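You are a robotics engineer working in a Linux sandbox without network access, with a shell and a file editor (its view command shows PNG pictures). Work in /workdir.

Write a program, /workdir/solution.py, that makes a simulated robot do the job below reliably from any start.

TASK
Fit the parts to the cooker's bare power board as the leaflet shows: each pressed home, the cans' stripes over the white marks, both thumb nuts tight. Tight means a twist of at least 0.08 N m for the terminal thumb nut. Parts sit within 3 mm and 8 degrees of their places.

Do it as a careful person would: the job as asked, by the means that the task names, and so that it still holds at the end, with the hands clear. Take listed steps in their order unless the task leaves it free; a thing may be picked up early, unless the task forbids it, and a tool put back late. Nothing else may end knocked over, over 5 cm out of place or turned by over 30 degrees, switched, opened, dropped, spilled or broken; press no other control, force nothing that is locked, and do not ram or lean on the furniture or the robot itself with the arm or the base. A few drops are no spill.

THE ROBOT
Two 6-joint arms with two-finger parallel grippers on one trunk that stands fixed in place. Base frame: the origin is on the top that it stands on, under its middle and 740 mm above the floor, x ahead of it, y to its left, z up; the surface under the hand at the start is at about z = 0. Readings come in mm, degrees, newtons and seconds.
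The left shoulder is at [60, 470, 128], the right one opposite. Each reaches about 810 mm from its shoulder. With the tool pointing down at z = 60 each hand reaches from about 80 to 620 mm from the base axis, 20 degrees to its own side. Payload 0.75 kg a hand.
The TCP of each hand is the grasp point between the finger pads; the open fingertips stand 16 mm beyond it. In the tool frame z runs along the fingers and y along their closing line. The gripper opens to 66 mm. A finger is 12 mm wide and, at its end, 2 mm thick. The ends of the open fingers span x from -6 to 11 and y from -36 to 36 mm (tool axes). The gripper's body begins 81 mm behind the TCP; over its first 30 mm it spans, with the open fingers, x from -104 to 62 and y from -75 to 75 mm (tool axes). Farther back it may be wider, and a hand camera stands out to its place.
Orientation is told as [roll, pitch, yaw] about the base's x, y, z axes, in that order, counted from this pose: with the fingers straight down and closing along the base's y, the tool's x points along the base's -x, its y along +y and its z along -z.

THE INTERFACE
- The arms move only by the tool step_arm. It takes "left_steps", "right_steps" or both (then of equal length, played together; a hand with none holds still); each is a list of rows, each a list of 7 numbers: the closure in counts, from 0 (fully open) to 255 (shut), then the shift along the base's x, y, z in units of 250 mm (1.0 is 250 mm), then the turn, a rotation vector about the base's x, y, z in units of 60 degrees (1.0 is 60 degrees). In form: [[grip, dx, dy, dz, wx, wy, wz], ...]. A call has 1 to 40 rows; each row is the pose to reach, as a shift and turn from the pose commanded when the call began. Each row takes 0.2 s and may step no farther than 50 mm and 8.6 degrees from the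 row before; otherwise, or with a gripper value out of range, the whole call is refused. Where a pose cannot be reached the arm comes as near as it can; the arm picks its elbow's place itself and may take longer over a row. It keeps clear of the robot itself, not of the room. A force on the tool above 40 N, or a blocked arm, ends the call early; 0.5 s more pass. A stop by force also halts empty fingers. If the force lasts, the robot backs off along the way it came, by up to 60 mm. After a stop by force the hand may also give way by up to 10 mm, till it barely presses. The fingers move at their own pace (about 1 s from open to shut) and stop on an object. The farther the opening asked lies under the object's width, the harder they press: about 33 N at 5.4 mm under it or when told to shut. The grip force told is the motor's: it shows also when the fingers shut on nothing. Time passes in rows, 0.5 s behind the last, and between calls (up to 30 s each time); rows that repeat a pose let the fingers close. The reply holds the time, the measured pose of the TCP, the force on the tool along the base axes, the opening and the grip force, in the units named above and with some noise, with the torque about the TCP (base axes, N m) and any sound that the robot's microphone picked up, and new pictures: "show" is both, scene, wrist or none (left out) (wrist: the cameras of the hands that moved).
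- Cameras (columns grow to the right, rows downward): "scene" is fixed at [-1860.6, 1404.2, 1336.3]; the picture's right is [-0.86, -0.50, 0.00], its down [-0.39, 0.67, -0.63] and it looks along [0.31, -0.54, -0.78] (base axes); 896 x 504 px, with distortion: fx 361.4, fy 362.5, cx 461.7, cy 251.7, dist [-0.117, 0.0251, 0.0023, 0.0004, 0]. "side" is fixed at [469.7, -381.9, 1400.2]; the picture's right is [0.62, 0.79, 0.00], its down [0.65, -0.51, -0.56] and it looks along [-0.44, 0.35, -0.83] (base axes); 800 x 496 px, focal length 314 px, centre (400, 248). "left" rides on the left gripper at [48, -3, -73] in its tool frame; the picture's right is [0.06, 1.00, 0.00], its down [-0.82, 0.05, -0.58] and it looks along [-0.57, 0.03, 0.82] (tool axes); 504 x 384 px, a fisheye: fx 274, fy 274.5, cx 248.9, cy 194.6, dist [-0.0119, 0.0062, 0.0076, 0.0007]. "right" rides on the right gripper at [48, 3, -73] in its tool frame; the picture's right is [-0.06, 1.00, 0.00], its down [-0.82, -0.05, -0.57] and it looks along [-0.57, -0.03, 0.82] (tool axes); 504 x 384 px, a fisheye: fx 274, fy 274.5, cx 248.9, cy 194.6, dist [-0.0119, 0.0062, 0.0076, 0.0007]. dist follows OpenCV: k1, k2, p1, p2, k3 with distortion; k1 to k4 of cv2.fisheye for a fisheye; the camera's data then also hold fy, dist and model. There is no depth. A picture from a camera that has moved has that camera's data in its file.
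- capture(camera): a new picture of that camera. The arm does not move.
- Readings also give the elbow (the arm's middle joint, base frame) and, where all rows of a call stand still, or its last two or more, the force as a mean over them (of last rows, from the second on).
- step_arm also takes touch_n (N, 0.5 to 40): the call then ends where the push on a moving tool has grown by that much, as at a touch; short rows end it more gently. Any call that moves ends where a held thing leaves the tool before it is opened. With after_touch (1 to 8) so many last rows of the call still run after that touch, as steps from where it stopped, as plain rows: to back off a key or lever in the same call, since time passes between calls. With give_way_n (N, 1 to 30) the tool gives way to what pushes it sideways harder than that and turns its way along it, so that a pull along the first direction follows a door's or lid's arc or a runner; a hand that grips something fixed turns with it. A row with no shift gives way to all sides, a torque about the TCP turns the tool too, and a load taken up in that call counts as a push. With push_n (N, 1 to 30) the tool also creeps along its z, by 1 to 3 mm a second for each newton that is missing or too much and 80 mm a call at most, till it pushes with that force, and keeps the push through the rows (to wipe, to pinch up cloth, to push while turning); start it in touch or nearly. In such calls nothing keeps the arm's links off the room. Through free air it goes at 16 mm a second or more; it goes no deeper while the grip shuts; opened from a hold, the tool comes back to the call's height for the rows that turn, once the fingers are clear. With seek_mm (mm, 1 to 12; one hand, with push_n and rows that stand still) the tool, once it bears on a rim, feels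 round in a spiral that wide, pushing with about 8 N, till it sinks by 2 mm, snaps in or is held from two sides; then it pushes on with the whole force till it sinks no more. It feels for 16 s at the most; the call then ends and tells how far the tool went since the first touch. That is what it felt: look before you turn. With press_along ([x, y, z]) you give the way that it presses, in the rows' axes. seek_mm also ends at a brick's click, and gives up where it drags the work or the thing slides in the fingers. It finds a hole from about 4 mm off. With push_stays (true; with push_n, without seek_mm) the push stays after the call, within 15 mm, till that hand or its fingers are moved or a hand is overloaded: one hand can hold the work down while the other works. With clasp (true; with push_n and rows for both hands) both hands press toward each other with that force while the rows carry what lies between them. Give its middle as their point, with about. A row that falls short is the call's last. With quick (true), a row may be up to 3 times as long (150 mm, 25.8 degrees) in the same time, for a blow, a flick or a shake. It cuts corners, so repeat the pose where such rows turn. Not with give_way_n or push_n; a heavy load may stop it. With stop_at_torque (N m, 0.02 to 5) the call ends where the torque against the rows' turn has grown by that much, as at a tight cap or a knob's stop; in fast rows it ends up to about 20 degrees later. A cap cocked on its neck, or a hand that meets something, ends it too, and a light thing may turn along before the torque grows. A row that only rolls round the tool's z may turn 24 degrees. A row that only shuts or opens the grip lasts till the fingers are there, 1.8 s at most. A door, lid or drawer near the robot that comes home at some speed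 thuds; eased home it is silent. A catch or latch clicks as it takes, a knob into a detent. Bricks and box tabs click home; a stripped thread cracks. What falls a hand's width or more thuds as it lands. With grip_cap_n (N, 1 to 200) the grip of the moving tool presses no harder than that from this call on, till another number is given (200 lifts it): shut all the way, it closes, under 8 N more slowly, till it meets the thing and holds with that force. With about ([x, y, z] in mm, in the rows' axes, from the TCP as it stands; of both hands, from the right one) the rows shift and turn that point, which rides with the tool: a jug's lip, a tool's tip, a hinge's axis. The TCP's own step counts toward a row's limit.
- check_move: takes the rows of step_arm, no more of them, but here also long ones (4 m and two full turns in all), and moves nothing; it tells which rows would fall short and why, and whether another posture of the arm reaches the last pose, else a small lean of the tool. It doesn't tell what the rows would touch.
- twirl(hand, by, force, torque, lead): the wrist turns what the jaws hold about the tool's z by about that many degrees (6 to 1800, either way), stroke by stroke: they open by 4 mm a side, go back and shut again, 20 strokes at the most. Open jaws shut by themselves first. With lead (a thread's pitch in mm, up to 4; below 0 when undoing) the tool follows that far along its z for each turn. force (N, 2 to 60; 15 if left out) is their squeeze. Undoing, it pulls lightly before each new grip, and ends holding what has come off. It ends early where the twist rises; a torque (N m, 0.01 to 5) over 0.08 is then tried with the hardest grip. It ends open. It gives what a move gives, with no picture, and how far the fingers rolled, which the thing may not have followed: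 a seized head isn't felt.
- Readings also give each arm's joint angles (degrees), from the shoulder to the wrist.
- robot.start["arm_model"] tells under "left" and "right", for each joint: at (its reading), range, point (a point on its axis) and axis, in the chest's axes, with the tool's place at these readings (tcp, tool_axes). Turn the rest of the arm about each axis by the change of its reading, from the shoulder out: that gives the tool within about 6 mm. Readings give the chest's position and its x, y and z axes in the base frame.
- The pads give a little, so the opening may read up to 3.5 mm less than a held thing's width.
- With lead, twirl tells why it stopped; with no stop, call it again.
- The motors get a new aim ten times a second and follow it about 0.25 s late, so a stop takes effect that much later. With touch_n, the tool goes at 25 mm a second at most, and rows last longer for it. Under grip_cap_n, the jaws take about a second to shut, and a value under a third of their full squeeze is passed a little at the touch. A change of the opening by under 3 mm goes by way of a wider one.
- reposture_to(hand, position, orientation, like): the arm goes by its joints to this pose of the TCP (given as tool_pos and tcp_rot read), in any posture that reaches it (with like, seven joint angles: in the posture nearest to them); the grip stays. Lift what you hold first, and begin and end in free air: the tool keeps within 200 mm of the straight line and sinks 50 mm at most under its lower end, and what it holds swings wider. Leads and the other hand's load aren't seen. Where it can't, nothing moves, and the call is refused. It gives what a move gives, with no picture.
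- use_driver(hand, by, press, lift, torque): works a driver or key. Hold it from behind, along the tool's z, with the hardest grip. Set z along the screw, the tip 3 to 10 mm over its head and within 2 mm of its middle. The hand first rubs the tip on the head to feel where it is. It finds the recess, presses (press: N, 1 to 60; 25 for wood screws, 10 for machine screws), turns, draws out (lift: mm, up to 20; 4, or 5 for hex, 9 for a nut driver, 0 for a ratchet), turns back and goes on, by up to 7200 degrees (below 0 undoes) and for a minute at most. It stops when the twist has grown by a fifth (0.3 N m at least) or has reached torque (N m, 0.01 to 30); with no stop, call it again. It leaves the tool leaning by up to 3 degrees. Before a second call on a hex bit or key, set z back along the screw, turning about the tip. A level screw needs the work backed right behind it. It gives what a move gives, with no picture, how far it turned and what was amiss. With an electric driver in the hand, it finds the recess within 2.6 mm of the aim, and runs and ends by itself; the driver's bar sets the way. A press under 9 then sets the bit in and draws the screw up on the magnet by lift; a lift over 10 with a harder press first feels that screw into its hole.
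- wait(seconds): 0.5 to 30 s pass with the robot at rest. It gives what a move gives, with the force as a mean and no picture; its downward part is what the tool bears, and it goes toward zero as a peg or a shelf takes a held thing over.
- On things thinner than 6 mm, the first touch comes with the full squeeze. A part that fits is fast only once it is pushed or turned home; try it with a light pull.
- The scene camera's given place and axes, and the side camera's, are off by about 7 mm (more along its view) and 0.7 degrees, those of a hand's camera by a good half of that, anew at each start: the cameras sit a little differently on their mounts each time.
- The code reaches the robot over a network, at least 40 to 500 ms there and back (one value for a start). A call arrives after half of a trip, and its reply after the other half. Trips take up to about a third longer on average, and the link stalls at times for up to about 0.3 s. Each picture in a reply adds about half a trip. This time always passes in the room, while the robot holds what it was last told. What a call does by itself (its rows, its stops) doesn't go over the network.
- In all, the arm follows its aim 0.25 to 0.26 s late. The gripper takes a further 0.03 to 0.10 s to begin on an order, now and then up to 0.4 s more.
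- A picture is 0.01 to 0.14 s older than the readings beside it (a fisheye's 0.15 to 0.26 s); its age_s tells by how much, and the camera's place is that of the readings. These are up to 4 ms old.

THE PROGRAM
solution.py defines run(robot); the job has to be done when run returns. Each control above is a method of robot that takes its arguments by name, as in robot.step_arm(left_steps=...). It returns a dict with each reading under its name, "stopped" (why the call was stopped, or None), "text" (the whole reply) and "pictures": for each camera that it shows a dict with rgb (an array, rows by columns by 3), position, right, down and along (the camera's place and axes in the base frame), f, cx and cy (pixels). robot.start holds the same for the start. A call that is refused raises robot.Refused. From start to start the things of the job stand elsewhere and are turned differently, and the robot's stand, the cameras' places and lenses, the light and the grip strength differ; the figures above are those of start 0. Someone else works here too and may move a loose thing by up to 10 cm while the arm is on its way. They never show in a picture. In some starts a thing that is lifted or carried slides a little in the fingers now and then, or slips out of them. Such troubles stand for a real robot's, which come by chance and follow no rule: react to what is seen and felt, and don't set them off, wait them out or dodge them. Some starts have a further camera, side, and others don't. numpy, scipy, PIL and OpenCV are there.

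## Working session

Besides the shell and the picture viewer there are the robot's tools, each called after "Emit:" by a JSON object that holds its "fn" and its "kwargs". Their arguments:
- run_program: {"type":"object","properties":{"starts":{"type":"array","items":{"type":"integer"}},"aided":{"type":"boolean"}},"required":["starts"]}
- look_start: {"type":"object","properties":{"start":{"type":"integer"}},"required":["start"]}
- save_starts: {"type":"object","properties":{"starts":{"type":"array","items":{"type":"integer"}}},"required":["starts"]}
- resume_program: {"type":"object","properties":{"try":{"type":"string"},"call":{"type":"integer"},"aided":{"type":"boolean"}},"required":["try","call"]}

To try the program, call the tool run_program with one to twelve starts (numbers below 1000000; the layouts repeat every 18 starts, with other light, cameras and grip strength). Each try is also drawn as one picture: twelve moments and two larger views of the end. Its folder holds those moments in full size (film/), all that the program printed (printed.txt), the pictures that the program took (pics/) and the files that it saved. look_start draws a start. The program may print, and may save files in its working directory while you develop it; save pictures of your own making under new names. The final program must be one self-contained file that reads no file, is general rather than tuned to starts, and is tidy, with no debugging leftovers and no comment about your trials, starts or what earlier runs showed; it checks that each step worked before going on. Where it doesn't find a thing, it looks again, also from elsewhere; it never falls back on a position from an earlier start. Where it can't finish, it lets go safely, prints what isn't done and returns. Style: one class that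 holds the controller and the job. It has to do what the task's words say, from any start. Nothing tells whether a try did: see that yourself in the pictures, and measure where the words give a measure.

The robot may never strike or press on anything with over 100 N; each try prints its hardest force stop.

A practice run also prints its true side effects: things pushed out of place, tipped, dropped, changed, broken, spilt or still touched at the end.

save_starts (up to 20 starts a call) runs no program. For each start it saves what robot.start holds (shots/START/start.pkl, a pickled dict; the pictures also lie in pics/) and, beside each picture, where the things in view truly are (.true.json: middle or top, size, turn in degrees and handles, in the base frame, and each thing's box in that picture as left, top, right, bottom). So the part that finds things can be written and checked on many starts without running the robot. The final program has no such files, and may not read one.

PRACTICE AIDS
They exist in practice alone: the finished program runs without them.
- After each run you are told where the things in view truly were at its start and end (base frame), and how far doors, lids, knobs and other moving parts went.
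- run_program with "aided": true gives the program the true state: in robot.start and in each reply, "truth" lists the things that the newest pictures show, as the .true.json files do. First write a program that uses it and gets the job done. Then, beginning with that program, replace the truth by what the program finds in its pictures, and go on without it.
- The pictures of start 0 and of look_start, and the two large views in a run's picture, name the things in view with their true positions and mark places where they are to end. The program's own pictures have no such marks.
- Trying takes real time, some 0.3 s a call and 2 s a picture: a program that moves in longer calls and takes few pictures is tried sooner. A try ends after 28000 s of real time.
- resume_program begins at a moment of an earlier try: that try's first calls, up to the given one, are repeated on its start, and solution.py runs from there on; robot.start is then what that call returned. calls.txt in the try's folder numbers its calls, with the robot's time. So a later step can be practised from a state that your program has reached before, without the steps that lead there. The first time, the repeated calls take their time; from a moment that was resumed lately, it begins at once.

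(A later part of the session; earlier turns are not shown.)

```bash
cd /workdir; cat src/50_control.py
```

```text
# ------------------------------------------------------------------- the job

ERROR_SPREAD = np.r_[[2.0] * 6, [4.0] * 3, [0.3] * 3, 0.03, 0.03, 0.15, 0.15]
DROOP = np.array([0, 0.195, 0.1, 0.5, 0.5, 0])
COMPLIANCE = np.array([0.2, 0.19, 0.12, 0.8, 0.8, 0.8])
FRICTION = np.array([0.1, 1.0, 0.35, 0.15, 0.12, 0.18])
# Turns of the first three joints that take the hand up, or away from the trunk.
LIFTS = [-np.r_[lift, 0, 0, 0] for lift in ((0, 0, 0), (0, 4, 0), (0, 10, 0), (0, 2, 14), (8, 8, 0), (0, 20, 0), (0, 12, 22), (0, 32, 0))]
TWIST = 0.12
# Where pins that miss their holes are tried next: first along the line of sight, which the camera judges worst.
TRIALS = np.array([(0, 0, 0), (0, 0, 0), (2, 0, 0), (-2, 0, 0), (0, 2, 0), (0, -2, 0)], float)


def true_joints(arm, q, errors):
    """Where the joints are when they read q: offsets, and sag under the arm's weight."""
    return q + errors[:6] + weight_torques(arm, q) * np.r_[0, errors[12:], 0]


def camera_mount(arm, errors):
    return pose(spin(errors[9:12]) @ arm.mount[:3, :3], arm.mount[:3, 3] + errors[6:9])


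class BoardFitter:
    """Controls the two arms and fits the parts with them."""

    def __init__(self, robot):
        self.robot = robot
        self.reply = robot.start
        self.arms = [self.new_arm('left', 1), self.new_arm('right', -1)]
        self.board = self.ink = self.plank = self.leaflet = None
        self.parts = [Record(kind=kind, place=shift(*place, kind.seat), pose=None, holder=None, share=None, sure=False,
                             fast=False, fitted=False, failures=[], bounds=(kind.low, kind.high))
                      for kind in KINDS.values() for place in kind.places]
        self.sightings = []
        self.sounds, self.stopped = '', None

    def new_arm(self, name, side):
        picture = self.reply['pictures'][name]
        chest = np.round(self.reply['chest position'])
        arm = Record(name=name, side=side, sense=np.array([-side, 1, 1, -side, 1, -side]),
                     shoulder=chest + (60, side * 470, 0), errors=np.zeros(16), aim=None, grip=0, held=None, palette=None,
                     lens=Record(focal=np.array([picture['f'], picture['fy']]), dist=picture['dist'],
                                 centre=np.array([picture['cx'], picture['cy']])))
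        axes = np.array([picture['right'], picture['down'], picture['along']]).T
        arm.mount = pose(spin(spin_vector(self.read_pose(arm)[:3, :3].T @ axes)), (48, -3 * side, -73))
        return arm

    def other(self, arm):
        return self.arms[arm is self.arms[0]]

    # ---- readings

    def read(self, arm, name):
        return np.array(self.reply[f'{arm.name}_{name}'], float)

    def read_joints(self, arm):
        return np.delete(self.read(arm, 'joint angles'), 2)

    def read_pose(self, arm):
        R = Rotation.from_euler('xyz', self.read(arm, 'tcp_rot'), degrees=True).as_matrix()
        return pose(R @ DOWN, self.read(arm, 'tool_pos'))

    def fine_joints(self, arm):
        """The joints' readings, with their rounding undone by the reading of the tool's pose."""
        q, read = self.read_joints(arm), self.read_pose(arm)
        T = forward(arm, q)
        J = jacobian(arm, q, T[:3, 3])
        miss = np.r_[read[:3, 3] - T[:3, 3], spin_vector(read[:3, :3] @ T[:3, :3].T)]
        weight = np.array([0.15, 0.15, 0.15, 1, 1, 1])
        return q + np.linalg.solve(J.T * weight @ J + np.eye(6), J.T * weight @ miss)

    def joints(self, arm):
        return true_joints(arm, self.fine_joints(arm), arm.errors)

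    def tool(self, arm):
        return forward(arm, self.joints(arm))

    # ---- motion

    def call(self, control, **arguments):
        self.reply = getattr(self.robot, control)(**arguments)
        self.sounds += str(self.reply.get('heard') or '')
        return self.reply

    def to_reading(self, arm, q):
        return 2 * q - true_joints(arm, q, arm.errors)

    def resync(self, arm, aim=None):
        """Commands a posture outright, after which the commanded pose is known again."""
        arm.aim = self.fine_joints(arm) if aim is None else aim
        T = forward(arm, arm.aim)
        angles = Rotation.from_matrix(T[:3, :3] @ DOWN).as_euler('xyz', degrees=True)
        return self.call('reposture_to', hand=arm.name, position=T[:3, 3].tolist(), orientation=angles.tolist(),
                         like=np.insert(arm.aim, 2, 0).tolist())

    def play(self, arm, aims, pace=45, swing=8, show='none', **options):
        """Commands postures in turn, at pace mm and swing degrees a row.  Tells whether the arm went all the way."""
        path = [arm.aim]
        for aim in aims:
            trial = forward(arm, np.linspace(path[-1], aim, 9))
            stride = norm(np.diff(trial[:, :3, 3], axis=0)).max() / pace
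            sweep = norm(spin_vector(trial[1:, :3, :3] @ trial[:-1, :3, :3].swapaxes(1, 2))).max() / swing
            path += list(np.linspace(path[-1], aim, int(8 * max(stride, sweep)) + 2)[1:])
        path = np.array(path[1:])
        while len(path):
            start, poses = forward(arm, arm.aim), forward(arm, path[:40])
            swings = spin_vector(poses[:, :3, :3] @ start[:3, :3].T)
            count = 1 + np.cumprod(norm(np.diff(swings, axis=0)) < 8.5).sum()
            rows = np.c_[np.full(len(poses), arm.grip), (poses[:, :3, 3] - start[:3, 3]) / 250, swings / 60]
            arm.aim, path = path[count - 1], path[count:]
            self.call('step_arm', **{f'{arm.name}_steps': rows[:count].tolist()}, show='none' if len(path) else show, **options)
            self.stopped = self.reply['stopped']
            if self.stopped or 'out of reach' in self.reply['text']:
                for each in self.arms:
                    self.relax(each)
                return False
            self.check_hold(arm)
        return True

    def relax(self, arm):
        """Lets the arm rest where it is."""
        self.resync(arm, self.rest_aim(arm, self.joints(arm)))
        self.check_hold(arm)

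    def rest_aim(self, arm, q):
        """The command under which the arm rests at the true posture q, with no friction at work."""
        return self.to_reading(arm, q) - DROOP * weight_torques(arm, q)

    def move(self, arm, path, rest=True, **options):
        """Follows true postures, leading each joint by its friction."""
        path = np.vstack([self.joints(arm), path])
        aims = list(self.rest_aim(arm, path[1:]) + FRICTION * np.clip(np.diff(path, axis=0) / 0.15, -1, 1))
        return self.play(arm, aims + [aims[-1], aims[-1], self.rest_aim(arm, path[-1])] * rest, **options)

    def settle(self, arm, q, tolerance=0.6, weights=(1, 1, 0.5)):
        """Works the joints through their friction until the fingertips rest where q has them."""
        J = jacobian(arm, q, apply(forward(arm, q), [(0, 0, 22)])[0]) * np.r_[weights, 0.5, 0.5, 0.5][:, None]
        rest, learnt = self.rest_aim(arm, q), np.zeros((2, 6))
        for attempt in range(8):
            miss = q - self.joints(arm)
            if norm(J @ miss) < tolerance + 0.12 * attempt:
                return True
            effect = norm(J.T) * abs(miss)
            way, active = (miss > 0).astype(int), effect > 0.45 * effect.max()
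            push = rest + active * (np.sign(miss) * FRICTION + learnt[way, range(6)])
            if not self.play(arm, [push, push, push, rest]):
                break
            learnt[way, range(6)] += 0.6 * active * (q - self.joints(arm))
            learnt = np.clip(learnt, -0.5, 0.5)
        return False

    def set_opening(self, arm, opening, **options):
        arm.grip = int(np.clip(round(255 * (1 - opening / 66)), 0, 255))
        self.play(arm, [arm.aim], **options)
        return float(self.read(arm, 'opening'))

    def scenery(self, *ignored):
        """The bench and all that is known to stand on it."""
        base = np.eye(4)
        blocks = [block(base, (-300, -750, -99), (750, 750, 0), 'mat')]
        blocks += [block(base, (-300, y, 0), (750, y + 150, 750)) for y in (-765, 615)]
        blocks += [block(base, (-50, -50, 0), (50, 50, 45)), block(base, (-11, -11, 0), (11, 11, 900))]
        blocks += [block(base, a.shoulder + (-200, -106, -130), a.shoulder + (106, 106, -106)) for a in self.arms]
        blocks += [block(base, a.shoulder + (-70, -70, -130), a.shoulder + (70, 70, 40)) for a in self.arms]
        if self.board is None:
            return blocks + [block(base, (0, -420, 0), (520, 420, 90)), block(base, (480, -750, 0), (750, 750, 750))]
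        if self.leaflet is None:
            return blocks + [block(self.board, (-420, -220, 0), (420, 220, 65)), *back_blocks(self.board, self.board @ shift(y=185), 310)]
        blocks += back_blocks(self.plank, self.leaflet, 212) + plank_blocks(self.plank) + board_blocks(self.board)
        return blocks + [block(part.pose, *part.bounds, *part.kind.paints) for part in self.parts
                         if part.pose is not None and not part.holder and not any(part is other for other in ignored)]

    def obstacles(self, arm, *ignored):
        """What the arm's hand has to keep clear of."""
        other = self.other(arm)
        blocks = self.scenery(*ignored) + hand_blocks(self.tool(other), self.read(other, 'opening'))
        blocks.append(block(links(other, self.joints(other))[2], (0, -25, -25), (FOREARM, 25, 25)))
        if other.held and not any(other.held is part for part in ignored):
            blocks.append(block(self.whereabouts(other.held), *other.held.bounds))
        return blocks

    def shape(self, arm, opening=None):
        part = arm.held
        load = apply(part.in_hand, box_points(part.kind.low, part.kind.high, 10)) if part else ()
        return hand_shape(self.read(arm, 'opening') if opening is None else opening, load)

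    def route(self, arm, q):
        """Postures that lead to q over whatever is in the way; None if there is no such way."""
        start, shape, blocks = self.joints(arm), self.shape(arm), self.obstacles(arm)
        ends = forward(arm, np.array([start, q]))
        room_at_ends, best = clearance(ends, shape, blocks), (-12, None)
        for lifts in sorted(product(LIFTS, LIFTS), key=lambda lifts: np.abs(lifts).sum()):
            corners = [start, start + lifts[0], q + lifts[1], q]
            path = np.vstack([np.linspace(a, b, 1 + int(abs((b - a) / (2, 2, 2, 4, 4, 8)).max()))
                              for a, b in zip(corners, corners[1:])])
            if within_limits(path, -8).all():
                tools = forward(arm, path)
                gone = norm(tools[:, None, :3, 3] - ends[:, :3, 3])
                wanted, room = np.minimum(20, (room_at_ends - 2 + gone / 5).min(1)), clearance(tools, shape, blocks)
                if (room - wanted).min() > best[0] and (room > np.minimum(wanted, 6)).all():
                    best = (room - wanted).min(), [b for a, b in zip(corners, corners[1:]) if (a != b).any()]
                if best[0] > 0:
                    break
        return best[1]

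    def travel(self, arm, q, **options):
        """Goes to a posture through free air.  Tells whether it got there."""
        path = self.route(arm, q)
        return path is not None and self.move(arm, path, **options)

    def go(self, arm, tool, **options):
        q = backward(arm, tool)
        if not (within_limits(q, -6) and self.travel(arm, q, **options)):
            raise RuntimeError(f'the {arm.name} hand did not get to {tool[:3, 3].round()}')

    def park(self, arm):
        q = backward(arm, pose(turn(Z, -10 * arm.side) @ DOWN, arm.shoulder + (275, -50 * arm.side, 80)))
        if abs(q - self.joints(arm))[:5].max() > 5:
            self.travel(arm, np.r_[q[:5], self.joints(arm)[5] / 2])

    def slide(self, arm, tool, **options):
        """Moves the tool in a straight line."""
        return self.move(arm, self.line(arm, self.joints(arm), tool), **options)

    def creep(self, arm, tool, tolerance=0.6, **options):
        """Moves the tool slowly and exactly to a pose close by.  Tells how far off it stays."""
        path = self.line(arm, self.joints(arm), tool)
        if self.move(arm, path, pace=7, **options):
            self.settle(arm, path[-1], tolerance)
        return norm(apply(self.tool(arm), [PAD]) - apply(tool, [PAD]))[0]

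    def line(self, arm, q, tool):
        """Postures along a straight line from the posture q to a tool pose, as far as the arm reaches."""
        start = forward(arm, q)
        way, swing = tool[:3, 3] - start[:3, 3], spin_vector(tool[:3, :3] @ start[:3, :3].T)
        shares = np.linspace(0, 1, 2 + int(norm(way) / 15))[:, None]
        path = backward(arm, pose(spin(swing * shares) @ start[:3, :3], start[:3, 3] + way * shares))
        count = np.cumprod(within_limits(path[1:], -6) & (abs(np.diff(path, axis=0)).max(1) < 30)).sum()
        return path[1:1 + count] if count else q[None]

    # ---- seeing

    def viewpoints(self, arm, R, target, distance, ahead=15, aside=0):
        """Tool poses, turned as R, from which the camera has a target so many degrees off the fingers' line."""
        ray = (turn(Y, -ahead) @ turn(X, aside))[:, Z]
        return pose(R, target - R @ (ray * distance + arm.mount[:3, 3]))

    def look_from(self, arm, tools, room=12):
        """Takes a picture from the first of some tool poses that the arm can take."""
        q = backward(arm, tools)
        good = within_limits(q) & (clearance(tools, self.shape(arm), self.obstacles(arm)) > room)
        if good.any() and self.travel(arm, q[good.argmax()], show='wrist'):
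            return self.view(arm)
        return None

    def calibrate(self, arm):
        """Looks at the board from many sides, to learn where it and the arm truly are."""
        self.park(self.other(arm))
        for x, y in ((260, 0), (200, 60), (320, -60), (320, 60), (200, -60), (260, 140), (260, -140), (380, 0)):
            spot = np.array([x, y, BOARD_Z]) if self.board is None else apply(self.board, [(-y, x - 260, BOARD_Z)])[0]
            view = self.look_from(arm, self.viewpoints(arm, turn(X, -arm.side * np.arange(10, 50, 10)) @ DOWN, spot, 220))
            if view and self.sight_board(view):
                break
        else:
            raise RuntimeError('the board was not found')
        for roll, pitch, lean in ((30, -10, 15), (0, 0, -10), (-70, -10, 20), (-125, -20, -5), (-40, -35, -20),
                                  (40, -35, 25), (130, -15, -10), (80, 12, -25), (20, 5, 25), (-50, 5, -25), (-110, 0, 0)):
            spot = apply(self.board, [(-15 * arm.side, -5, BOARD_Z)])[0]
            R = (turn(Z, bearing(spot - arm.shoulder)) @ turn(Y, pitch - np.arange(0, 30, 5))
                 @ turn(X, lean * arm.side) @ turn(Z, roll * arm.side) @ DOWN)
            view = self.look_from(arm, np.vstack([self.viewpoints(arm, R, spot, d) for d in (150, 170, 190, 220)]), 25)
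            if view:
                self.sight_board(view)
        if sum(s.arm is arm for s in self.sightings) < 7:
            raise RuntimeError(f'the {arm.name} camera does not make out the board')

    def view(self, arm):
        """The picture that the arm's camera shows now."""
        if arm.name not in self.reply['pictures']:
            self.play(arm, [arm.aim], show='wrist')
        view = Record(arm=arm, rgb=self.reply['pictures'][arm.name]['rgb'], lens=arm.lens, q=self.fine_joints(arm),
                      mount=camera_mount(arm, arm.errors))
        view.pose = self.tool(arm) @ view.mount
        view.free = free_pixels(view, self.read(arm, 'opening'))
        return view

    def sight_board(self, view):
        """Finds the board's marks in a picture and improves the calibration by them."""
        if self.board is None:
            ahead = on_level(view, view.lens.centre * (1, 0.55), BOARD_Z) * (1, 1, 0)
            guesses = board_guesses(view, pose(turn(Z, -90), ahead), 110, 30)
        elif sum(s.arm is view.arm for s in self.sightings) < 4:
            guesses = board_guesses(view, self.board, 70, 14)
        else:
            guesses = [self.board]
        marks, pixels, board = max((find_landmarks(view, T, (5, 3, 1.5)) for T in guesses), key=lambda m: len(m[0]))
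        if len(marks) < (10 if len(guesses) > 1 else 7):
            return False
        if self.board is None:
            self.board = board
        self.sightings.append(Record(arm=view.arm, view=view, marks=marks, pixels=pixels, board=board))
        self.adjust()
        return True

    def adjust(self):
        """Fits the board's pose and both arms' errors to all sightings of the marks."""
        groups = []
        for arm in self.arms:
            own = [s for s in self.sightings if s.arm is arm]
            groups.append(own and Record(
                q=np.array([s.view.q for s in own]), index=np.repeat(range(len(own)), [len(s.marks) for s in own]),
                marks=np.vstack([s.marks for s in own]), pixels=np.vstack([s.pixels for s in own])))

        def misfit(x):
            board, errors = pose(turn(Z, x[3]), x[:3]), x[4:].reshape(2, -1)
            terms = [x[:4] / (1e3, 1e3, 0.5, 1e3), (errors / ERROR_SPREAD).ravel()]
            for arm, group, error in zip(self.arms, groups, errors):
                if group:
                    cameras = forward(arm, true_joints(arm, group.q, error)) @ camera_mount(arm, error)
                    points = apply((inverse(cameras) @ board)[group.index], group.marks[:, None])[:, 0]
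                    terms.append((to_pixels(arm.lens, points) - group.pixels).ravel() / 0.5)
            return np.concatenate(terms)

        x = np.r_[self.board[:3, 3], bearing(self.board[:, X]), self.arms[0].errors, self.arms[1].errors]
        x = least_squares(misfit, x, 4)
        self.board = pose(turn(Z, x[3]), x[:3])
        self.arms[0].errors, self.arms[1].errors = x[4:].reshape(2, -1)

    def anchor(self, view, point):
        """How the board lies off its known pose in a picture, near a point.  A true move is taken into that pose."""
        focus = np.r_[point[:2], self.board[Z, 3] + BOARD_Z]
        hidden = board_blocks(self.board)[2:] + [block(self.whereabouts(part), *part.bounds) for part in self.parts
                                                 if part.holder or self.on_board(part.pose)]
        board, match, area = align_board(view, self.board, self.ink, hidden, focus)
        for reach, swing in ((30, 8), (110, 30)):
            if match < 0.6 and area > 3000:
                guess = board_guesses(view, self.board, reach, swing, (1,), self.ink, hidden)[0]
                board, match, seen = align_board(view, guess, self.ink, hidden, focus)
                match *= seen > 1500
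        moved = board @ inverse(self.board) if match >= 0.6 else np.eye(4)
        way, yaw = apply(moved, [focus])[0] - focus, bearing(moved[:, X])
        moved = pose(turn(Z, yaw), focus + way) @ shift(*-focus)
        self.note('anchor', match=match, area=int(area), way=way, yaw=yaw)
        if norm(way[:2]) < 3 and abs(yaw) < 1:
            return moved
        for part in self.parts:
            if self.on_board(part.pose):
                part.pose = shift(z=-way[Z]) @ moved @ part.pose
        self.board = shift(z=-way[Z]) @ moved @ self.board
        return shift(z=way[Z])

    def on_board(self, T):
        return T is not None and (abs((inverse(self.board) @ T)[:2, 3]) < PRINT_HALF).all()

    def whereabouts(self, part):
        return self.tool(part.holder) @ part.in_hand if part.holder else part.pose

    def survey_views(self, arm, variant=0):
        """Pictures of the arm's half of the bench."""
        self.park(self.other(arm))
        views = []
        for x, y in ((90, 290), (90, 110), (260, 90), (420, 90), (270, 260), (430, 280), (440, 450), (280, 450)):
            spot = (x, y * arm.side, 10) + turn(Z, 140 * variant)[:, X] * 35 * bool(variant)
            R = turn(Z, bearing(spot - arm.shoulder)) @ turn(Y, np.arange(15, -50, -8)) @ DOWN
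            views.append(self.look_from(arm, self.viewpoints(arm, R, spot, 240)))
        return [view for view in views if view]

    def close_views(self, arm, target, radius, ignore=None, azimuths=(-60, 180, 60), slant=30):
        """Pictures of a spot from several sides."""
        self.park(self.other(arm))
        heading, blocks = bearing(target - arm.shoulder), self.obstacles(arm)
        if any(part.pose is None for part in self.parts):
            blocks.append(block(np.eye(4), (0, -600, 0), (600, 600, 38)))
        pitch, lean, roll = np.array(list(product((40, 25, 10, -5, -20, -35, -50), (-25, 0, 25), (-60, 0, 60)))).T
        R = turn(Z, heading) @ turn(Y, pitch) @ turn(X, lean) @ turn(Z, roll) @ DOWN
        framings = [(16, 0)] + [(10, -28), (10, 28), (28, 0)] * bool(radius < 30)
        tools = np.vstack([self.viewpoints(arm, R, target, distance + 1.3 * radius, *framing)
                           for framing in framings for distance in (100, 130, 180)])
        q = backward(arm, tools)
        good = within_limits(q, 3)
        good[good] = clearance(tools[good], self.shape(arm), blocks) > 12
        q, sight = q[good], apply(tools[good], [arm.mount[:3, 3]])[:, 0] - target
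        ray = target + unit(sight)[:, None] * np.arange(radius + 4, 100, 5)[:, None]
        hidden = np.maximum(10 - distances(ray, self.obstacles(arm, ignore)).min(1), 0)
        views = []
        for azimuth in azimuths if good.any() else ():
            wanted = (turn(Z, heading + azimuth) @ turn(Y, slant))[:, Z]
            cost = (60 * norm(unit(sight) - wanted) + norm(sight) / 6 + 2 * hidden
                    + abs(q - self.joints(arm)).max(1) / 12)
            if self.travel(arm, q[cost.argmin()], show='wrist'):
                views.append(self.view(arm))
        for view in views if self.on_board(shift(*target)) else ():
            view.pose = inverse(self.anchor(view, target)) @ view.pose
        return views
```

```bash
cd /workdir; cat src/60_handling.py src/70_job.py
```

```text
    # ---- holding parts

    def take(self, arm, part, grasp):
        """Closes the fingers on a part that lies between them."""
        off = inverse(part.pose @ grasp.pose) @ self.tool(arm)
        opening = self.set_opening(arm, 0)
        self.note('take', part, off=off[:3, 3], opening=opening, width=grasp.width)
        if not max(grasp.width - 4, 1.5) < opening < grasp.width + 1:
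            return False
        if part.holder:
            part.holder.held = None
        arm.held, part.holder, part.width = part, arm, grasp.width
        part.in_hand = inverse(grasp.pose @ shift(off[X, 3], 0, off[Z, 3]))
        return True

    def let_go(self, arm):
        """Notes that the arm's part is now on its own."""
        part = arm.held
        arm.held, part.holder, part.pose = None, None, self.tool(arm) @ part.in_hand
        return part

    def check_hold(self, arm):
        if arm.held and self.read(arm, 'opening') < 1.5:
            part = self.let_go(arm)
            part.pose[Z, 3] = self.ground(part.pose[None, :3, 3])[0, Z]
            raise RuntimeError(f'the {part.kind.name} left the fingers')

    def hold_of(self, part):
        """The grasp in which a part is held now, as a set of one."""
        return np.rec.fromrecords([(inverse(part.in_hand), part.width, False, 0)], GRASP)

    def feel(self, part, view):
        """Corrects how a part lies in the fingers from their own camera.  Tells whether it lies about as it did."""
        kind, tool = part.kind, view.pose @ inverse(view.mount)
        T = tool @ part.in_hand
        patches = [patch_of(view, middle_of(kind, T), kind.radius + 20, self.obstacles(view.arm))]
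        doubt = (doubt_of((1.2, 1.5, 0.05), 0, patches[0].axes) + doubt_of(0, (1, 3, 2), tool)
                 + doubt_of(0, (0, 0, 8 * kind.round), T))
        fits = [refine(patches, kind, tool @ slip @ part.in_hand, doubt) for slip in SLIPS]
        scores, shares = np.array([likeness(patches, kind, fit) for fit in fits]).T
        best = np.argmax(np.where((scores > scores[0] + 3 + 0.08 * abs(scores[0])) & (shares > shares[0]), scores, -np.inf))
        moved, turned = gap(kind, fits[best], T)
        self.note('feel', part, fits[best], [view], T, best=best, score=scores[best], share=shares[best])
        part.in_hand = inverse(tool) @ fits[best]
        return moved < 2.2 and turned < 6 + 8 * kind.round and shares[best] > STILL_THERE

    def pick(self, arm, part, grasp):
        kind, tool = part.kind, part.pose @ grasp.pose
        slack = np.array([3.5, 2.5, 5, 7])
        room = self.room_to_pick(part, np.array([tool] * len(slack)), grasp.width + 2 * slack)
        opening = grasp.width + 2 * slack[(np.minimum(room, slack) + slack / 10).argmax()]
        self.park(self.other(arm))
        self.set_opening(arm, opening)
        self.go(arm, tool @ shift(z=-32), show='wrist')
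        view = self.view(arm)
        patches = [patch_of(view, middle_of(kind, part.pose), kind.radius + 15, self.scenery(part))]
        T = refine(patches, kind, part.pose, doubt_of((1.5, 1.5, 0.6), (0.5, 0.5, 2)))
        share = likeness(patches, kind, T)[1]
        self.note('pregrasp', part, T, [view], part.pose, share=share, opening=opening, room=room)
        if share < STILL_THERE:
            raise RuntimeError(f'the {kind.name} is no longer where it was')
        part.pose, part.share, tool = T, None, T @ grasp.pose
        part.failures.append(grasp.pose)
        self.creep(arm, tool @ shift(z=-3 - depth_of(kind, grasp)), 0.9)
        if self.creep(arm, tool, touch_n=25) > 4 or not self.take(arm, part, grasp):
            self.withdraw(arm, opening)
            raise RuntimeError(f'the fingers missed the {kind.name}')
        self.slide(arm, shift(z=16) @ tool, pace=5, rest=False)
        self.slide(arm, shift(z=45) @ tool, pace=15, show='wrist')
        part.sure &= self.feel(part, self.view(arm))
        part.failures.pop()

    def withdraw(self, arm, opening):
        """Opens the fingers and draws them back."""
        self.set_opening(arm, opening)
        self.slide(arm, self.tool(arm) @ shift(z=-38), pace=8)

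    def set_down(self, arm):
        """Lays the arm's part on a free spot of the mat."""
        part, blocks = arm.held, self.scenery()
        spots = grid((150, 380), 15, 29).reshape(-1, 3) + (300, 0, 0)
        spots = spots[abs(norm(spots - arm.shoulder) - 380) < 120]
        spot = spots[distances(spots[:, None] + grid((45, 45), 15).reshape(-1, 3), blocks).sum(1).argmax()]
        tool = pose(turn(Z, bearing(spot - arm.shoulder)) @ DOWN, spot * (1, 1, 0))
        tool[Z, 3] = max(apply(part.in_hand, part.kind.points)[:, Z].max(), 17)
        self.park(self.other(arm))
        self.go(arm, shift(z=35) @ tool)
        self.slide(arm, tool, pace=6)
        self.withdraw(arm, self.let_go(arm).width + 10)

    # ---- from hand to hand

    def examine(self, part, between):
        """Holds a part up to the other hand, which looks at it from around the given pose and learns how it is held."""
        kind, giver, taker = part.kind, part.holder, self.other(part.holder)
        self.park(taker)
        if not any(self.travel(giver, backward(giver, tool)) for tool in self.meetings(giver, between)[:3]):
            raise RuntimeError('the hands found no place to meet')
        self.set_opening(taker, 60)
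        T, views = self.tool(giver) @ part.in_hand, []
        pivot = self.tool(giver) @ between @ shift(*PAD)
        for swing in ((28, 0, 0), (-28, 0, 0), (0, 25, 0)):
            turns = pose(spin(np.outer((1, 0.7, 0.4, 0), swing)))
            tools = np.vstack([pivot @ turns @ shift(z=-back) for back in (55, 75, 100)])
            views.append(self.look_from(taker, tools, 8))
        views = [view for view in views if view]
        if not views:
            raise RuntimeError(f'the {taker.name} hand found no view of the {kind.name}')
        patches = [patch_of(view, middle_of(kind, T), kind.radius + 20, self.obstacles(taker, part)) for view in views]

        def penalty(other):
            moved, turned = gap(kind, other, T)
            return max(moved - 3, 0) + min(turned / 8, 6) * part.sure
        part.pose, score, lead = best_pose(patches, kind, self.tool(giver) @ SLIPS @ part.in_hand, penalty)
        share = likeness(patches, kind, part.pose)[1]
        self.note('examine', part, part.pose, views, T, score=score, lead=lead, share=share)
        if share < STILL_THERE:
            part.pose = T
        part.in_hand, part.sure = between_pads(kind, inverse(self.tool(giver)) @ part.pose, part.in_hand), True
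        return gap(kind, part.pose, T)

    def show(self, part):
        """Lets the other camera find out how a part lies in the fingers."""
        for swing, roll in product((-110, 110, -135, 135), (90, -90, 0, 180)):
            between = shift(*PAD) @ pose(turn(Y, swing) @ turn(Z, roll)) @ shift(*-PAD)
            if len(self.meetings(part.holder, between)) > 3:
                self.examine(part, between)
                break

    def hand_over(self, part, grasp):
        """Passes a part to the other hand, unless it turns out to lie otherwise than was thought."""
        kind, giver, taker, width = part.kind, part.holder, self.other(part.holder), part.width
        moved, turned = self.examine(part, part.in_hand @ grasp.pose)
        if moved > 5 or turned > 12:
            return
        tool, opening = part.pose @ grasp.pose, grasp.width + 6
        self.set_opening(taker, opening)
        self.go(taker, tool @ shift(z=-22 - depth_of(kind, grasp)))
        self.creep(taker, tool @ shift(z=-3 - depth_of(kind, grasp)), 0.9)
        if self.creep(taker, tool) > 4 or not self.take(taker, part, grasp):
            self.withdraw(taker, opening)
            raise RuntimeError(f'the {taker.name} hand missed the {kind.name}')
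        self.withdraw(giver, width + 6)
        part.sure = self.feel(part, self.view(taker))

    # ---- fitting

    def push(self, arm, tool, point, force):
        """Aims at a tool pose so that, once there, a point of the hand still presses down with a force."""
        q = self.line(arm, self.joints(arm), tool)[-1]
        J = jacobian(arm, q, point)
        lead = FRICTION * np.clip(-20 * np.linalg.inv(J)[:, Z], -1, 1)
        aim = self.rest_aim(arm, q) + lead - COMPLIANCE * np.degrees(J[Z]) * force / 1000
        return self.play(arm, [aim] * 3, pace=5)

    def press(self, arm, tool, point, blocked=np.inf):
        """Presses down ever harder until something snaps in, unless the tool is blocked so high.  Tells how high it stays."""
        for force in (3, 8, 13, 17, 21, 25):
            self.sounds = ''
            went, height = self.push(arm, tool, point, force), self.tool(arm)[Z, 3] - tool[Z, 3]
            self.note('push', force=force, off=self.tool(arm)[:3, 3] - tool[:3, 3], sounds=self.sounds, F=self.read(arm, 'wrist_force'))
            if not went or 'snap' in self.sounds or height < -4 or force > 10 and height > blocked:
                break
        self.play(arm, [self.rest_aim(arm, self.joints(arm))] * 2, pace=8)
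        return height

    def latched(self):
        return self.sounds.rfind('snap') > self.sounds.rfind('pop')

    def hover(self, part, way, aside):
        """Holds a part just over its place, by sight.  Gives that place, or None if the part has slipped in the fingers."""
        arm = part.holder
        for look in range(4):
            view = self.view(arm)
            place = self.anchor(view, self.places(part)[way, :3, 3]) @ self.places(part)[way]
            if not self.feel(part, view):
                return None
            target = shift(*aside) @ shift(z=part.kind.entry + 2.5) @ place
            miss = (self.whereabouts(part) - target)[:3, 3]
            self.note('hover', miss=miss)
            if norm(miss * (1, 1, 0.3)) < 0.5 + 0.2 * look:
                break
            self.creep(arm, target @ inverse(part.in_hand), 0.4)
        return place

    def insert(self, part):
        """Carries a part to its place and presses it in, unless it turns out to have slipped in the fingers."""
        kind, arm = part.kind, part.holder
        way = self.fitting_costs(arm, part, self.hold_of(part)).argmin()
        tool = self.places(part)[way] @ inverse(part.in_hand)
        lee = self.board[:3, Y] * (kind.name == 'heat sink')
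        self.park(self.other(arm))
        self.go(arm, shift(*3 * lee) @ shift(z=36) @ tool, show='wrist')
        for aside in TRIALS @ turn(Z, bearing(tool[:, Y]) - 90).T:
            place = self.hover(part, way, aside + lee)
            if place is None:
                part.sure = False
                self.slide(arm, shift(z=30) @ self.tool(arm), pace=10)
                return False
            tool = shift(*aside) @ place @ inverse(part.in_hand)
            if kind.name == 'nut':
                self.push(arm, shift(z=3) @ tool, place[:3, 3], 3)
                self.note('nut', off=self.tool(arm)[:3, 3] - tool[:3, 3])
                self.relax(arm)
                break
            height = self.press(arm, tool, place[:3, 3], kind.entry - 2.3)
            if self.latched() or height < kind.entry - 2.3:
                break
            if not aside.any():
                sight = self.whereabouts(part)[:3, 3] - (self.tool(arm) @ arm.mount)[:3, 3]
                deeper = sight * np.clip(kind.entry - height, -3, 3) / min(sight[Z], -40)
                part.in_hand = shift(*deeper @ tool[:3, :3]) @ part.in_hand
            self.slide(arm, shift(z=height + 4) @ tool, pace=6)
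        self.withdraw(arm, self.let_go(arm).width + 3)
        part.fast = kind.name != 'nut' and self.latched()
        return True

    def reach_over(self, part, tops, opening):
        """Brings the better arm just above one of some tool poses at a part on the board.  Gives arm and pose."""
        room = room_to_grip(tops, np.full(len(tops), opening), self.scenery(part))
        costs = np.array([posture_costs(arm, tops, 30) + tightness(room, -9, 3) for arm in self.arms])
        side, best = np.unravel_index(costs.argmin(), costs.shape)
        arm = self.arms[side]
        self.park(self.other(arm))
        self.set_opening(arm, opening)
        self.go(arm, shift(z=30) @ tops[best])
        self.creep(arm, shift(z=11) @ tops[best])
        return arm, tops[best]

    def press_home(self, part):
        """Presses with the shut fingertips on top of a part that stands in its place."""
        top = self.board @ part.place @ shift(*np.mean(part.kind.pins or [(0, 0)], 0), part.kind.high[Z])
        tips = top @ pose(turn(Z, np.array([60, 90, 120, 240, 270, 300])) @ DOWN) @ shift(-PAD[X], 0, -FINGER[0, 0])
        arm, tool = self.reach_over(part, tips, 0)
        height = self.press(arm, tool, top[:3, 3])
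        self.slide(arm, shift(z=35) @ tool, pace=10)
        part.fast = self.latched() or abs(height) < 1 and 'pop' not in self.sounds
        self.note('pressed home', height=height, fast=part.fast)

    def tighten(self, part):
        """Screws down a nut that sits on its stud, stroke by stroke, until two strokes in a row meet the twist asked for."""
        arm, stops = self.nearer_arm(part.pose[:3, 3]), 0
        start, stroke = np.outer((-100, 195), np.eye(6)[5] * arm.sense)

        def over_stud(moved=np.eye(4)):
            spot = apply(moved @ self.board @ part.place, [(0, 0, FINGER[0, 0] + 1)])[0]
            return np.r_[backward(arm, pose(DOWN, spot))[:5], 0] + start
        self.park(self.other(arm))
        self.set_opening(arm, 28)
        self.go(arm, shift(z=24) @ forward(arm, over_stud()))
        q = over_stud(self.anchor(self.view(arm), part.pose[:3, 3]))
        self.creep(arm, forward(arm, q), 0.4)
        for _ in range(16):
            gripped = self.set_opening(arm, 0, grip_cap_n=20) > 12
            self.play(arm, [arm.aim + stroke], swing=5, stop_at_torque=TWIST)
            stopped = str(self.stopped)
            self.note('stroke', q5=self.joints(arm)[5], off=(self.tool(arm) - forward(arm, q))[:3, 3], op=self.read(arm, 'opening'), stopped=stopped[:70])
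            stops = stops + 1 if 'torque' in stopped else 0
            self.set_opening(arm, 28, grip_cap_n=200)
            if stops == 2 or not gripped:
                break
            self.move(arm, [q])
            self.settle(arm, q, 0.5)
        self.withdraw(arm, 28)
        part.fast = stops == 2
    # ---- the job

    def bring(self, part):
        """Picks a part up, passes it on as often as needed and puts it in."""
        if not part.holder:
            grasps = grasps_of(part.kind)
            chain = self.plan(part, [(arm, cheapest(grasps, self.pick_costs(arm, part, grasps), 400)) for arm in self.arms])
            self.note('chain', part, chain=chain)
            if not chain:
                raise RuntimeError(f'no grasp reaches the {part.kind.name}')
            self.pick(chain.arms[0], part, chain.grasps[0])
        for _ in range(7):
            chain = self.plan(part, [(part.holder, self.hold_of(part))])
            self.note('chain', part, chain=chain)
            if not chain:
                break
            if len(chain.arms) > 1:
                self.hand_over(part, chain.grasps[1])
            elif not part.sure:
                self.show(part)
            elif self.insert(part):
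                return
        self.set_down(part.holder)

    def misfit(self, part):
        """How far a part lies beside its place and above it, and by how many degrees it is turned."""
        offs = inverse(self.places(part)) @ part.pose
        turned = tilt_of(-offs[0]) if part.kind.round and part.kind.either_way else norm(spin_vector(offs[:, :3, :3])).min()
        self.note('misfit', part, beside=norm(offs[0, :2, 3]), above=offs[0, Z, 3], turned=turned)
        return norm(offs[0, :2, 3]), offs[0, Z, 3], turned

    def sits_right(self, part):
        """Looks whether a part that has snapped in, or is screwed tight, sits at its place."""
        places, views = self.places(part), []
        part.pose = places[gap(part.kind, places, part.pose)[1].argmin()]
        patches = self.look_at(part, views, azimuths=(-90, 90))
        if not patches:
            raise RuntimeError(f'there is no view of the {part.kind.name}')
        T = refine(patches, part.kind, part.pose, doubt_of(1.5, 2))
        (score, share), (moved, turned) = likeness(patches, part.kind, T), gap(part.kind, T, part.pose)
        self.note('sits', part, T, views, part.pose, score=score, share=share, flipped=likeness(patches, part.kind, T @ pose(turn(Z, 180)))[0])
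        return share > STILL_THERE and moved < 3 and turned < 8

    def advance(self, part):
        """Takes the next step with a part."""
        if part.fast:
            part.fast = part.fitted = self.sits_right(part)
            return
        if not part.holder:
            self.find(part)
            beside, above, turned = self.misfit(part)
            if beside < 3 and -3 < above < 6 and turned < 20:
                (self.tighten if part.kind.name == 'nut' else self.press_home)(part)
                return
        self.bring(part)

    def fit(self, part):
        """Fits one part, trying again after setbacks.  Tells whether it sits right."""
        for _ in range(9):
            try:
                self.advance(part)
            except RuntimeError as setback:
                print(f'Setback: {setback}.')
                self.note('TROUBLE', why=str(setback))
                self.back_off()
            if part.fitted:
                break
        return part.fitted

    def back_off(self):
        """Draws the hands back from whatever they are close to."""
        for arm in self.arms:
            shape, blocks, tool = self.shape(arm), self.obstacles(arm), self.tool(arm)
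            tools = np.array([tool, tool @ shift(z=-35), shift(z=35) @ tool])
            best = np.minimum(clearance(tools, shape, blocks), 12).argmax()
            if best:
                self.slide(arm, tools[best], pace=10)

    def prepare(self):
        for arm in self.arms:
            self.resync(arm)
        for arm in self.arms:
            self.calibrate(arm)
        self.ink = learn_ink(self.sightings)
        self.take_stock([view for arm in self.arms[::-1] for view in self.survey_views(arm)])

    def run(self):
        self.prepare()
        for part in self.parts:
            self.fit(part)
        for arm in self.arms:
            self.park(arm)


def run(robot):
    BoardFitter(robot).run()
```

```bash
cd /workdir/dev; cat dbg.py e0.py ed.py L sm.py; cat nv.py
```

```text
import pickle, time, sys, os, traceback, copy
np.set_printoptions(suppress=True, linewidth=220, precision=1)
cv2.setNumThreads(1)
TRUE = {'rectifier': 'bridge rectifier', 'transistor': 'power transistor', 'heat sink': 'finned heat sink', 'clip': 'spring clip', 'nut': 'terminal thumb nut', 'varistor': 'disc varistor', 'fuse': 'ceramic fuse', 'transformer': 'small transformer', 'buzzer': 'round buzzer', 'choke': 'ring choke'}


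def fmt(v):
    return '%.2f' % v if isinstance(v, (float, np.floating)) else '[' + ' '.join('%.1f' % x for x in v) + ']' if isinstance(v, np.ndarray) and v.ndim == 1 else str(v)


class Dbg(BoardFitter):
    def __init__(self, robot):
        self.f = open('log.txt', 'w'); self.pk = open('log.pkl', 'wb'); self.n = 0; self.nv = 0; self.nn = 0; self.tag = ''; self.T = []
        self.t0 = time.time()
        super().__init__(robot)
        self.dump('start', robot.start)

    def dump(self, kind, x):
        pickle.dump((kind, self.tag, x), self.pk); self.pk.flush()

    def log(self, *a):
        print(*a, file=self.f); self.f.flush()

    def state(self):
        parts = [dict(p.__dict__, kind=p.kind.name, holder=p.holder and p.holder.name) for p in self.parts]
        return dict(parts=parts, board=self.board, plank=self.plank, leaflet=self.leaflet, arms=[dict(errors=a.errors, aim=a.aim, grip=a.grip, mount=a.mount, gain=a.__dict__.get('gain')) for a in self.arms],
                    reply={a: b for a, b in self.reply.items() if a not in ('pictures', 'truth', 'text', 'arm_model')})

    def restore(self, s):
        self.board, self.plank, self.leaflet = s['board'], s['plank'], s['leaflet']
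        for a, d in zip(self.arms, s['arms']):
            if a.palette is None: a.palette = palette(d['gain'])
            a.__dict__.update(d); a.held = None
        for p, d in zip(self.parts, s['parts']):
            p.__dict__.update(d, kind=p.kind, place=p.place, bounds=p.bounds, holder=d['holder'] and self.arms[d['holder'] == 'right'])
            if p.holder: p.holder.held = p

    def call(self, control, **k):
        o = super().call(control, **k); self.n += 1
        if o.get('truth'): self.T = o['truth']
        h = k.get('hand') or ('right' if 'right_steps' in k else 'left' if 'left_steps' in k else self.__dict__.get('lasth', 'left')); self.lasth = h
        extra = [l for l in o['text'].split('\n') if not l.startswith(('left_', 'right_', 'chest', 'clock', 'left joints', 'right joints', 'stops so far', 'truth'))]
        opts = {a: (np.round(b, 2) if not isinstance(b, str) else b) for a, b in k.items() if a not in ('left_steps', 'right_steps', 'hand', 'show', 'like', 'position', 'orientation')}
        who = '/'.join(f.name for f in traceback.extract_stack()[-6:-1] if f.name not in ('run', 'play', 'call', 'send', 'main', 'move', 'fit', 'bring'))
        self.log('  #%d %.0fs %s %s' % (self.n, o['clock'], h[0], who), o[h + '_tool_pos'], o[h + '_tcp_rot'], 'F', o[h + '_wrist_force'], 'op', o[h + '_opening'], o[h + '_grip_force'], ' '.join(f'{a}={b}' for a, b in opts.items()), ' | '.join(extra))
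        if o['stopped'] or any(w in o['text'] for w in ('leant', 'out of reach', 'thud', 'pop', 'crack')) or control == 'twirl': self.log('! #%d' % self.n, h[0], who, ' | '.join(extra)[:230])
        self.dump('call', (control, k, {a: b for a, b in o.items() if a not in ('pictures', 'truth')}))
        return o

    def view(self, arm, *a, **k):
        v = super().view(arm, *a, **k); v.id = self.nv; self.nv += 1
        v.truth = self.reply.get('truth'); v.opening = float(self.read(arm, 'opening'))
        d = dict(v.__dict__); d['arm'] = arm.name; d['free'] = np.packbits(d['free'] > 0)
        self.dump('view', d); self.log('  view', v.id, arm.name, self.tag)
        return v

    def note(self, what, part=None, T=None, views=(), ref=None, **k):
        s = ''; self.nn += 1
        if 'chain' in k:
            c = k.pop('chain')
            s = 'none' if c is None else '%s %.1f ' % (''.join(a.name[0].upper() for a in c.arms), c.cost) + ' '.join('(w%.0f t%.0f p%s)' % (g.width, tilt_of(g.pose), fmt(apply(g.pose, [PAD])[0])) for g in c.grasps)
            if c is not None and not part.holder: s += ' picktilt %.0f' % tilt_of(part.pose @ c.grasps[0].pose)
        if T is not None and ref is not None: s += 'd%s r%s' % (fmt((middle_of(part.kind, T) - middle_of(part.kind, ref)) @ ref[:3, :3]), fmt(spin_vector(ref[:3, :3].T @ T[:3, :3])))
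        elif T is not None: s += 'at%s up%s' % (fmt(middle_of(part.kind, T)), fmt(T[2, :3]))
        if T is not None and views:
            c = apply(T, [(part.kind.low + part.kind.high) / 2])[0]
            ts = [t for v in views for t in v.truth or () if t['name'] == TRUE.get(part.kind.name, part.kind.name + ' capacitor')]
            if ts: t = min(ts, key=lambda t: norm(c - t['centre'])); s += ' TRUE%s tilt %s' % (fmt(t['centre'] - c), t['tilt'])
        self.log('n%d #%d %s %s' % (self.nn, self.n, what + (' ' + part.kind.name if part and not self.tag else ''), s), ' '.join(f'{a}={fmt(b)}' for a, b in k.items()))
        if part is not None: self.dump('note', Record(nn=self.nn, n=self.n, what=what, part=[p is part for p in self.parts].index(True), T=T, ref=ref, views=[v.id for v in views], k=k, state=self.state()))

    def take_stock(self, views):
        self.dump('prep', dict(ink=self.ink)); self.dump('survey', [v.id for v in views]); super().take_stock(views)

    def fit(self, part):
        self.tag = part.kind.name; self.note('==== ' + self.tag, part, t=int(self.reply['clock']), real=int(time.time() - self.t0))
        try: ok = super().fit(part)
        except Exception: self.log('CRASH', ' '.join(traceback.format_exc().split('\n')[-7:])[-500:]); ok = False
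        if not ok:
            self.log('FAILED', self.tag)
            for a in self.arms:
                try:
                    if a.held: self.set_down(a)
                except Exception:
                    if a.held: self.let_go(a); self.set_opening(a, 60)
        return ok


def resume(robot, folder, nn, cls=None):
    f = open(f'/workdir/runs/{folder}/log.pkl', 'rb'); F = (cls or Dbg)(Record(start=pickle.load(f)[2])); F.robot = robot
    while 1:
        k, t, x = pickle.load(f)
        if k == 'prep': F.__dict__.update(x); F.dump('prep', x)
        if k == 'note' and x.nn == nn: break
    F.restore(x.state); F.reply = robot.start; F.n = x.n; return F, x.part
def run(robot): Dbg(robot).run()
import glob
def rep(name,*pairs):
    f=glob.glob(f'/workdir/src/{name}*.py')[0] if name[0].isdigit() else f'/workdir/dev/{name}.py'; s=open(f).read()
    for a,b in zip(pairs[::2],pairs[1::2]):
        assert s.count(a)==1,(name,s.count(a),a[:70]); s=s.replace(a,b)
    open(f,'w').write(s)
def redef(name,text):
    """replace a def (function or method) of the same name"""
    import re
    f=glob.glob(f'/workdir/src/{name}*.py')[0] if name[0].isdigit() else f'/workdir/dev/{name}.py'; L=open(f).read().split('\n'); text=text.strip('\n')
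    head=text.split('(')[0]+'('; ind=len(head)-len(head.lstrip()); i=[k for k,l in enumerate(L) if l.startswith(head)]; assert len(i)==1,head; i=j=i[0]; j+=1
    while j<len(L) and (not L[j].strip() or len(L[j])-len(L[j].lstrip())>ind): j+=1
    while not L[j-1].strip(): j-=1
    open(f,'w').write('\n'.join(L[:i]+text.split('\n')+L[j:]))
#!/bin/bash
# L run:start from to [pattern]
r=${1%:*}; s=${1#*:}; f=$(printf '/workdir/runs/%03d_start%s/log.txt' $r $s)
sed -n "/^n$2 /,/^n$3 /p" $f | grep -v '^  ' | grep -E "${4:-.}" | grep -vE "${5:-anchor}" | sed -E 's/-0\.0([] ])/0\1/g; s/\.0([] ])/\1/g; s/score=(-?[0-9]+)\.[0-9]+/sc=\1/; s/share=/sh=/; s/  / /g; s/sounds= //; s/best=0 //' | cut -c1-170
# summary of runs: per part, the number of takes/pushes and troubles
import sys,re,glob,collections
for f in sorted(glob.glob(f'/workdir/runs/{int(sys.argv[1]):03d}_*/log.txt')):
    txt=open(f).read(); secs=re.split(r'^n(\d+) #\d+ ==== (.*?)  t=(\d+) real=(\d+)',txt,flags=re.M); out=f.split('/')[-2][9:]+' prep %ss:'%(secs[3] if len(secs)>1 else '?')
    for i in range(1,len(secs),5):
        nn,name,t,real,body=secs[i:i+5]; c=collections.Counter(re.findall(r'^n\d+ #\d+ (\w+)',body,flags=re.M)); last=re.findall(r'^  #\d+ (\d+)s',body,flags=re.M); dt=int(last[-1])-int(t) if last else 0
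        pr=len(re.findall('force=3 ',body)); bad=c['TROUBLE'] or pr>1 or c['pregrasp']>1 or c['examine']>2 or c['candidates'] or 'FAILED' in body or c['pressed']
        if bad: out+=f" [n{nn} {name} {dt}s"+''.join(f' {k}{v}' for k,v in (('pick',c['pregrasp']),('ex',c['examine']),('press',pr),('top',c['pressed']),('search',c['candidates']),('trouble',c['TROUBLE'])) if v)+' CRASH'*('CRASH' in body)+' FAILED'*('FAILED' in body)+']'
    print(out, 'real',secs[-2] if len(secs)>1 else '')
import os,sys; os.environ['OPENBLAS_NUM_THREADS']='1'
exec(compile(open('/workdir/dev/full.py').read(),'/workdir/dev/full.py','exec')); exec(compile(open('/workdir/dev/dbg.py').read(),'/workdir/dev/dbg.py','exec'))
import glob
RAW=False
class Run:
    def __init__(s,name):
        a,b=name.split(':'); s.dir=glob.glob(f'/workdir/runs/{int(a):03d}*_start{b}')[0]; f=open(s.dir+'/log.pkl','rb'); s.N={}; s.V={}; s.C=[None]; s.f=f; s.name=name
        while 1:
            at=f.tell()
            try: k,t,x=pickle.load(f)
            except Exception: break
            if k=='start': s.F=BoardFitter(Record(start=x))
            if k=='prep': s.F.__dict__.update(x)
            if k=='survey': s.survey=x
            if k=='note': s.N[x.nn]=x
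            if k=='view': s.V[x['id']]=at
            if k=='call': s.C.append(x)
    def view(s,i):
        s.f.seek(s.V[i]); v=Record(**pickle.load(s.f)[2]); v.free=np.unpackbits(v.free).reshape(384,504); v.arm=s.F.arms[v.arm=='right']; return v
    def at(s,nn):
        n=s.N[nn]; Dbg.restore(s.F,n.state); s.F.reply=n.state['reply']; return n,s.F.parts[n.part],[s.view(i) for i in n.views]
def tile(v,kind,Ts,size=220,reach=None,label=''):
    c=middle_of(kind,Ts[0]); r=reach or kind.radius*1.15+7; eye=v.pose[:3,3]; z=unit(c-eye); x=unit(np.cross(v.pose[:3,1],z)); A=np.c_[x,np.cross(z,x),z]; res=2*r/(size-1)
    im=sample(np.ascontiguousarray(v.rgb[...,::-1]),project(v,apply(pose(A,c),grid((r,r),res)))); im=np.uint8(255*(im/255.)**.75)
    for T,col in zip(Ts,((0,0,255),(255,255,0),(0,255,0))):
        if T is None or RAW: continue
        P=(apply(T,kind.outline.points[strokes_seen(Record(eye=eye),kind,T)])-eye)@A
        for u in (P[:,:2]/P[:,2:]*norm(c-eye)+r)/res: cv2.circle(im,np.int32(u*16).tolist(),10,col,-1,16,4)
    cv2.putText(im,label,(2,12),0,.4,(255,255,255),1); return im
def sheet(ims,cols,name='/tmp/o.png'):
    ims=list(ims); ims+=[ims[0]*0]*(-len(ims)%cols); cv2.imwrite(name,np.vstack([np.hstack(ims[i:i+cols]) for i in range(0,len(ims),cols)]))
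if __name__=='__main__':
    ims=[]; reach=None; size=220
    for a in sys.argv[1:]:
        if ':' in a: R=Run(a)
        elif a[0]=='r' and a!='raw': reach=float(a[1:]) or None
        elif a=='raw': RAW=True
        elif a=='fit': RAW=False
        elif a[0]=='s': size=int(a[1:])
        else:
            a,_,k=a.partition('.'); n,p,V=R.at(int(a)); ims+=[tile(v,p.kind,[n.T],size,reach=reach,label=f'{R.name} n{a} {n.what}') for i,v in enumerate(V) if not k or str(i) in k]
    sheet(ims,min(len(ims),1320//size))
```

```bash
cd /workdir/dev; python3 sm.py 19
```

```text
38 prep 380s: [n78 heat sink 212s pick2 ex1 press2 top1 trouble1] [n121 clip 416s pick1 press9 top8 FAILED] [n301 nut 442s pick1 search1] [n460 blue can 374s pick4 ex3 press3 trouble1] [n572 yellow box 198s pick1 ex3 press1 trouble1] [n659 choke 143s pick1 ex1 press2 top1] real 5324
39 prep 430s: [n232 fuse 259s pick3 press6 top3 FAILED] [n351 buzzer 371s pick2 ex2 press7] [n454 blue can 428s pick2 ex3 press7] real 5564
40 prep 477s: [n55 transistor 318s pick2 ex5 press1] [n114 heat sink 1149s pick1 ex2 press2 top1 search13 trouble6] [n191 clip 186s pick1 press1 trouble8 FAILED] [n398 fuse 333s pick3 press6 top3 FAILED] [n510 transformer 249s pick1 ex3 press1 trouble2] [n543 buzzer 236s pick3 ex1 press1] [n637 brown can 710s pick3 ex4 press13] [n831 yellow box 191s pick1 ex3 press1] [n901 black box 193s pick2 ex1 press2] [n952 choke 226s pick1 ex2 press4] real 8139
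42 prep 395s: [n53 transistor 106s pick1 ex1 press2] [n87 heat sink 151s pick1 ex1 press2 top1] [n140 clip 245s pick1 ex3 trouble8 FAILED] [n319 transformer 139s pick1 ex1 press2] [n355 buzzer 163s pick1 ex1 press1 search1] [n383 blue can 145s pick1 ex1 press2] [n447 brown can 350s pick2 ex2 press7] [n622 choke 190s pick6 trouble9 FAILED] real 4998
43 prep 422s: [n52 transistor 403s pick2 ex7 press1 trouble2] [n138 clip 485s pick1 ex11 trouble9 FAILED] [n192 clip 143s pick1 press2 top1] [n267 nut 657s pick3 ex2 search1] [n450 blue can 290s pick2 ex2 press1 search2 trouble1] [n536 yellow box 133s pick1 ex1 press2] real 5753
44 prep 381s: [n73 heat sink 152s pick2 ex1 press2 top1 trouble1] [n143 clip 2094s pick1 press1 search17 trouble8 FAILED] [n433 varistor 247s pick1 press5 top4] [n563 buzzer 126s pick2 press1 trouble1] [n617 blue can 287s pick9 trouble9 FAILED] [n672 brown can 518s pick3 ex2 press16] [n949 choke 111s pick1 ex1 press2] real 8031
45 prep 460s: [n54 transistor 189s pick1 ex3 press1] [n95 heat sink 227s pick1 press5 top1] [n165 clip 123s pick1 press2 top1] [n199 clip 219s pick1 ex2 trouble8 FAILED] [n249 nut 476s pick1 search1] [n350 fuse 380s pick1 press9 top8 FAILED] [n485 buzzer 572s pick3 ex2 press10 top3 FAILED] [n728 yellow box 240s pick1 ex3 press1 trouble2] real 6419
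47 prep 398s: [n76 heat sink 98s pick1 press2] [n107 clip 337s pick1 ex2 press6 top5] [n196 clip 195s pick1 ex1 press2 top1] [n390 buzzer 173s pick2 ex1 press1] [n421 blue can 467s pick2 ex3 press10] [n548 blue can 495s pick9 search2 trouble9 FAILED] [n661 blue box 167s pick1 ex1 press2 top1] real 6069
```

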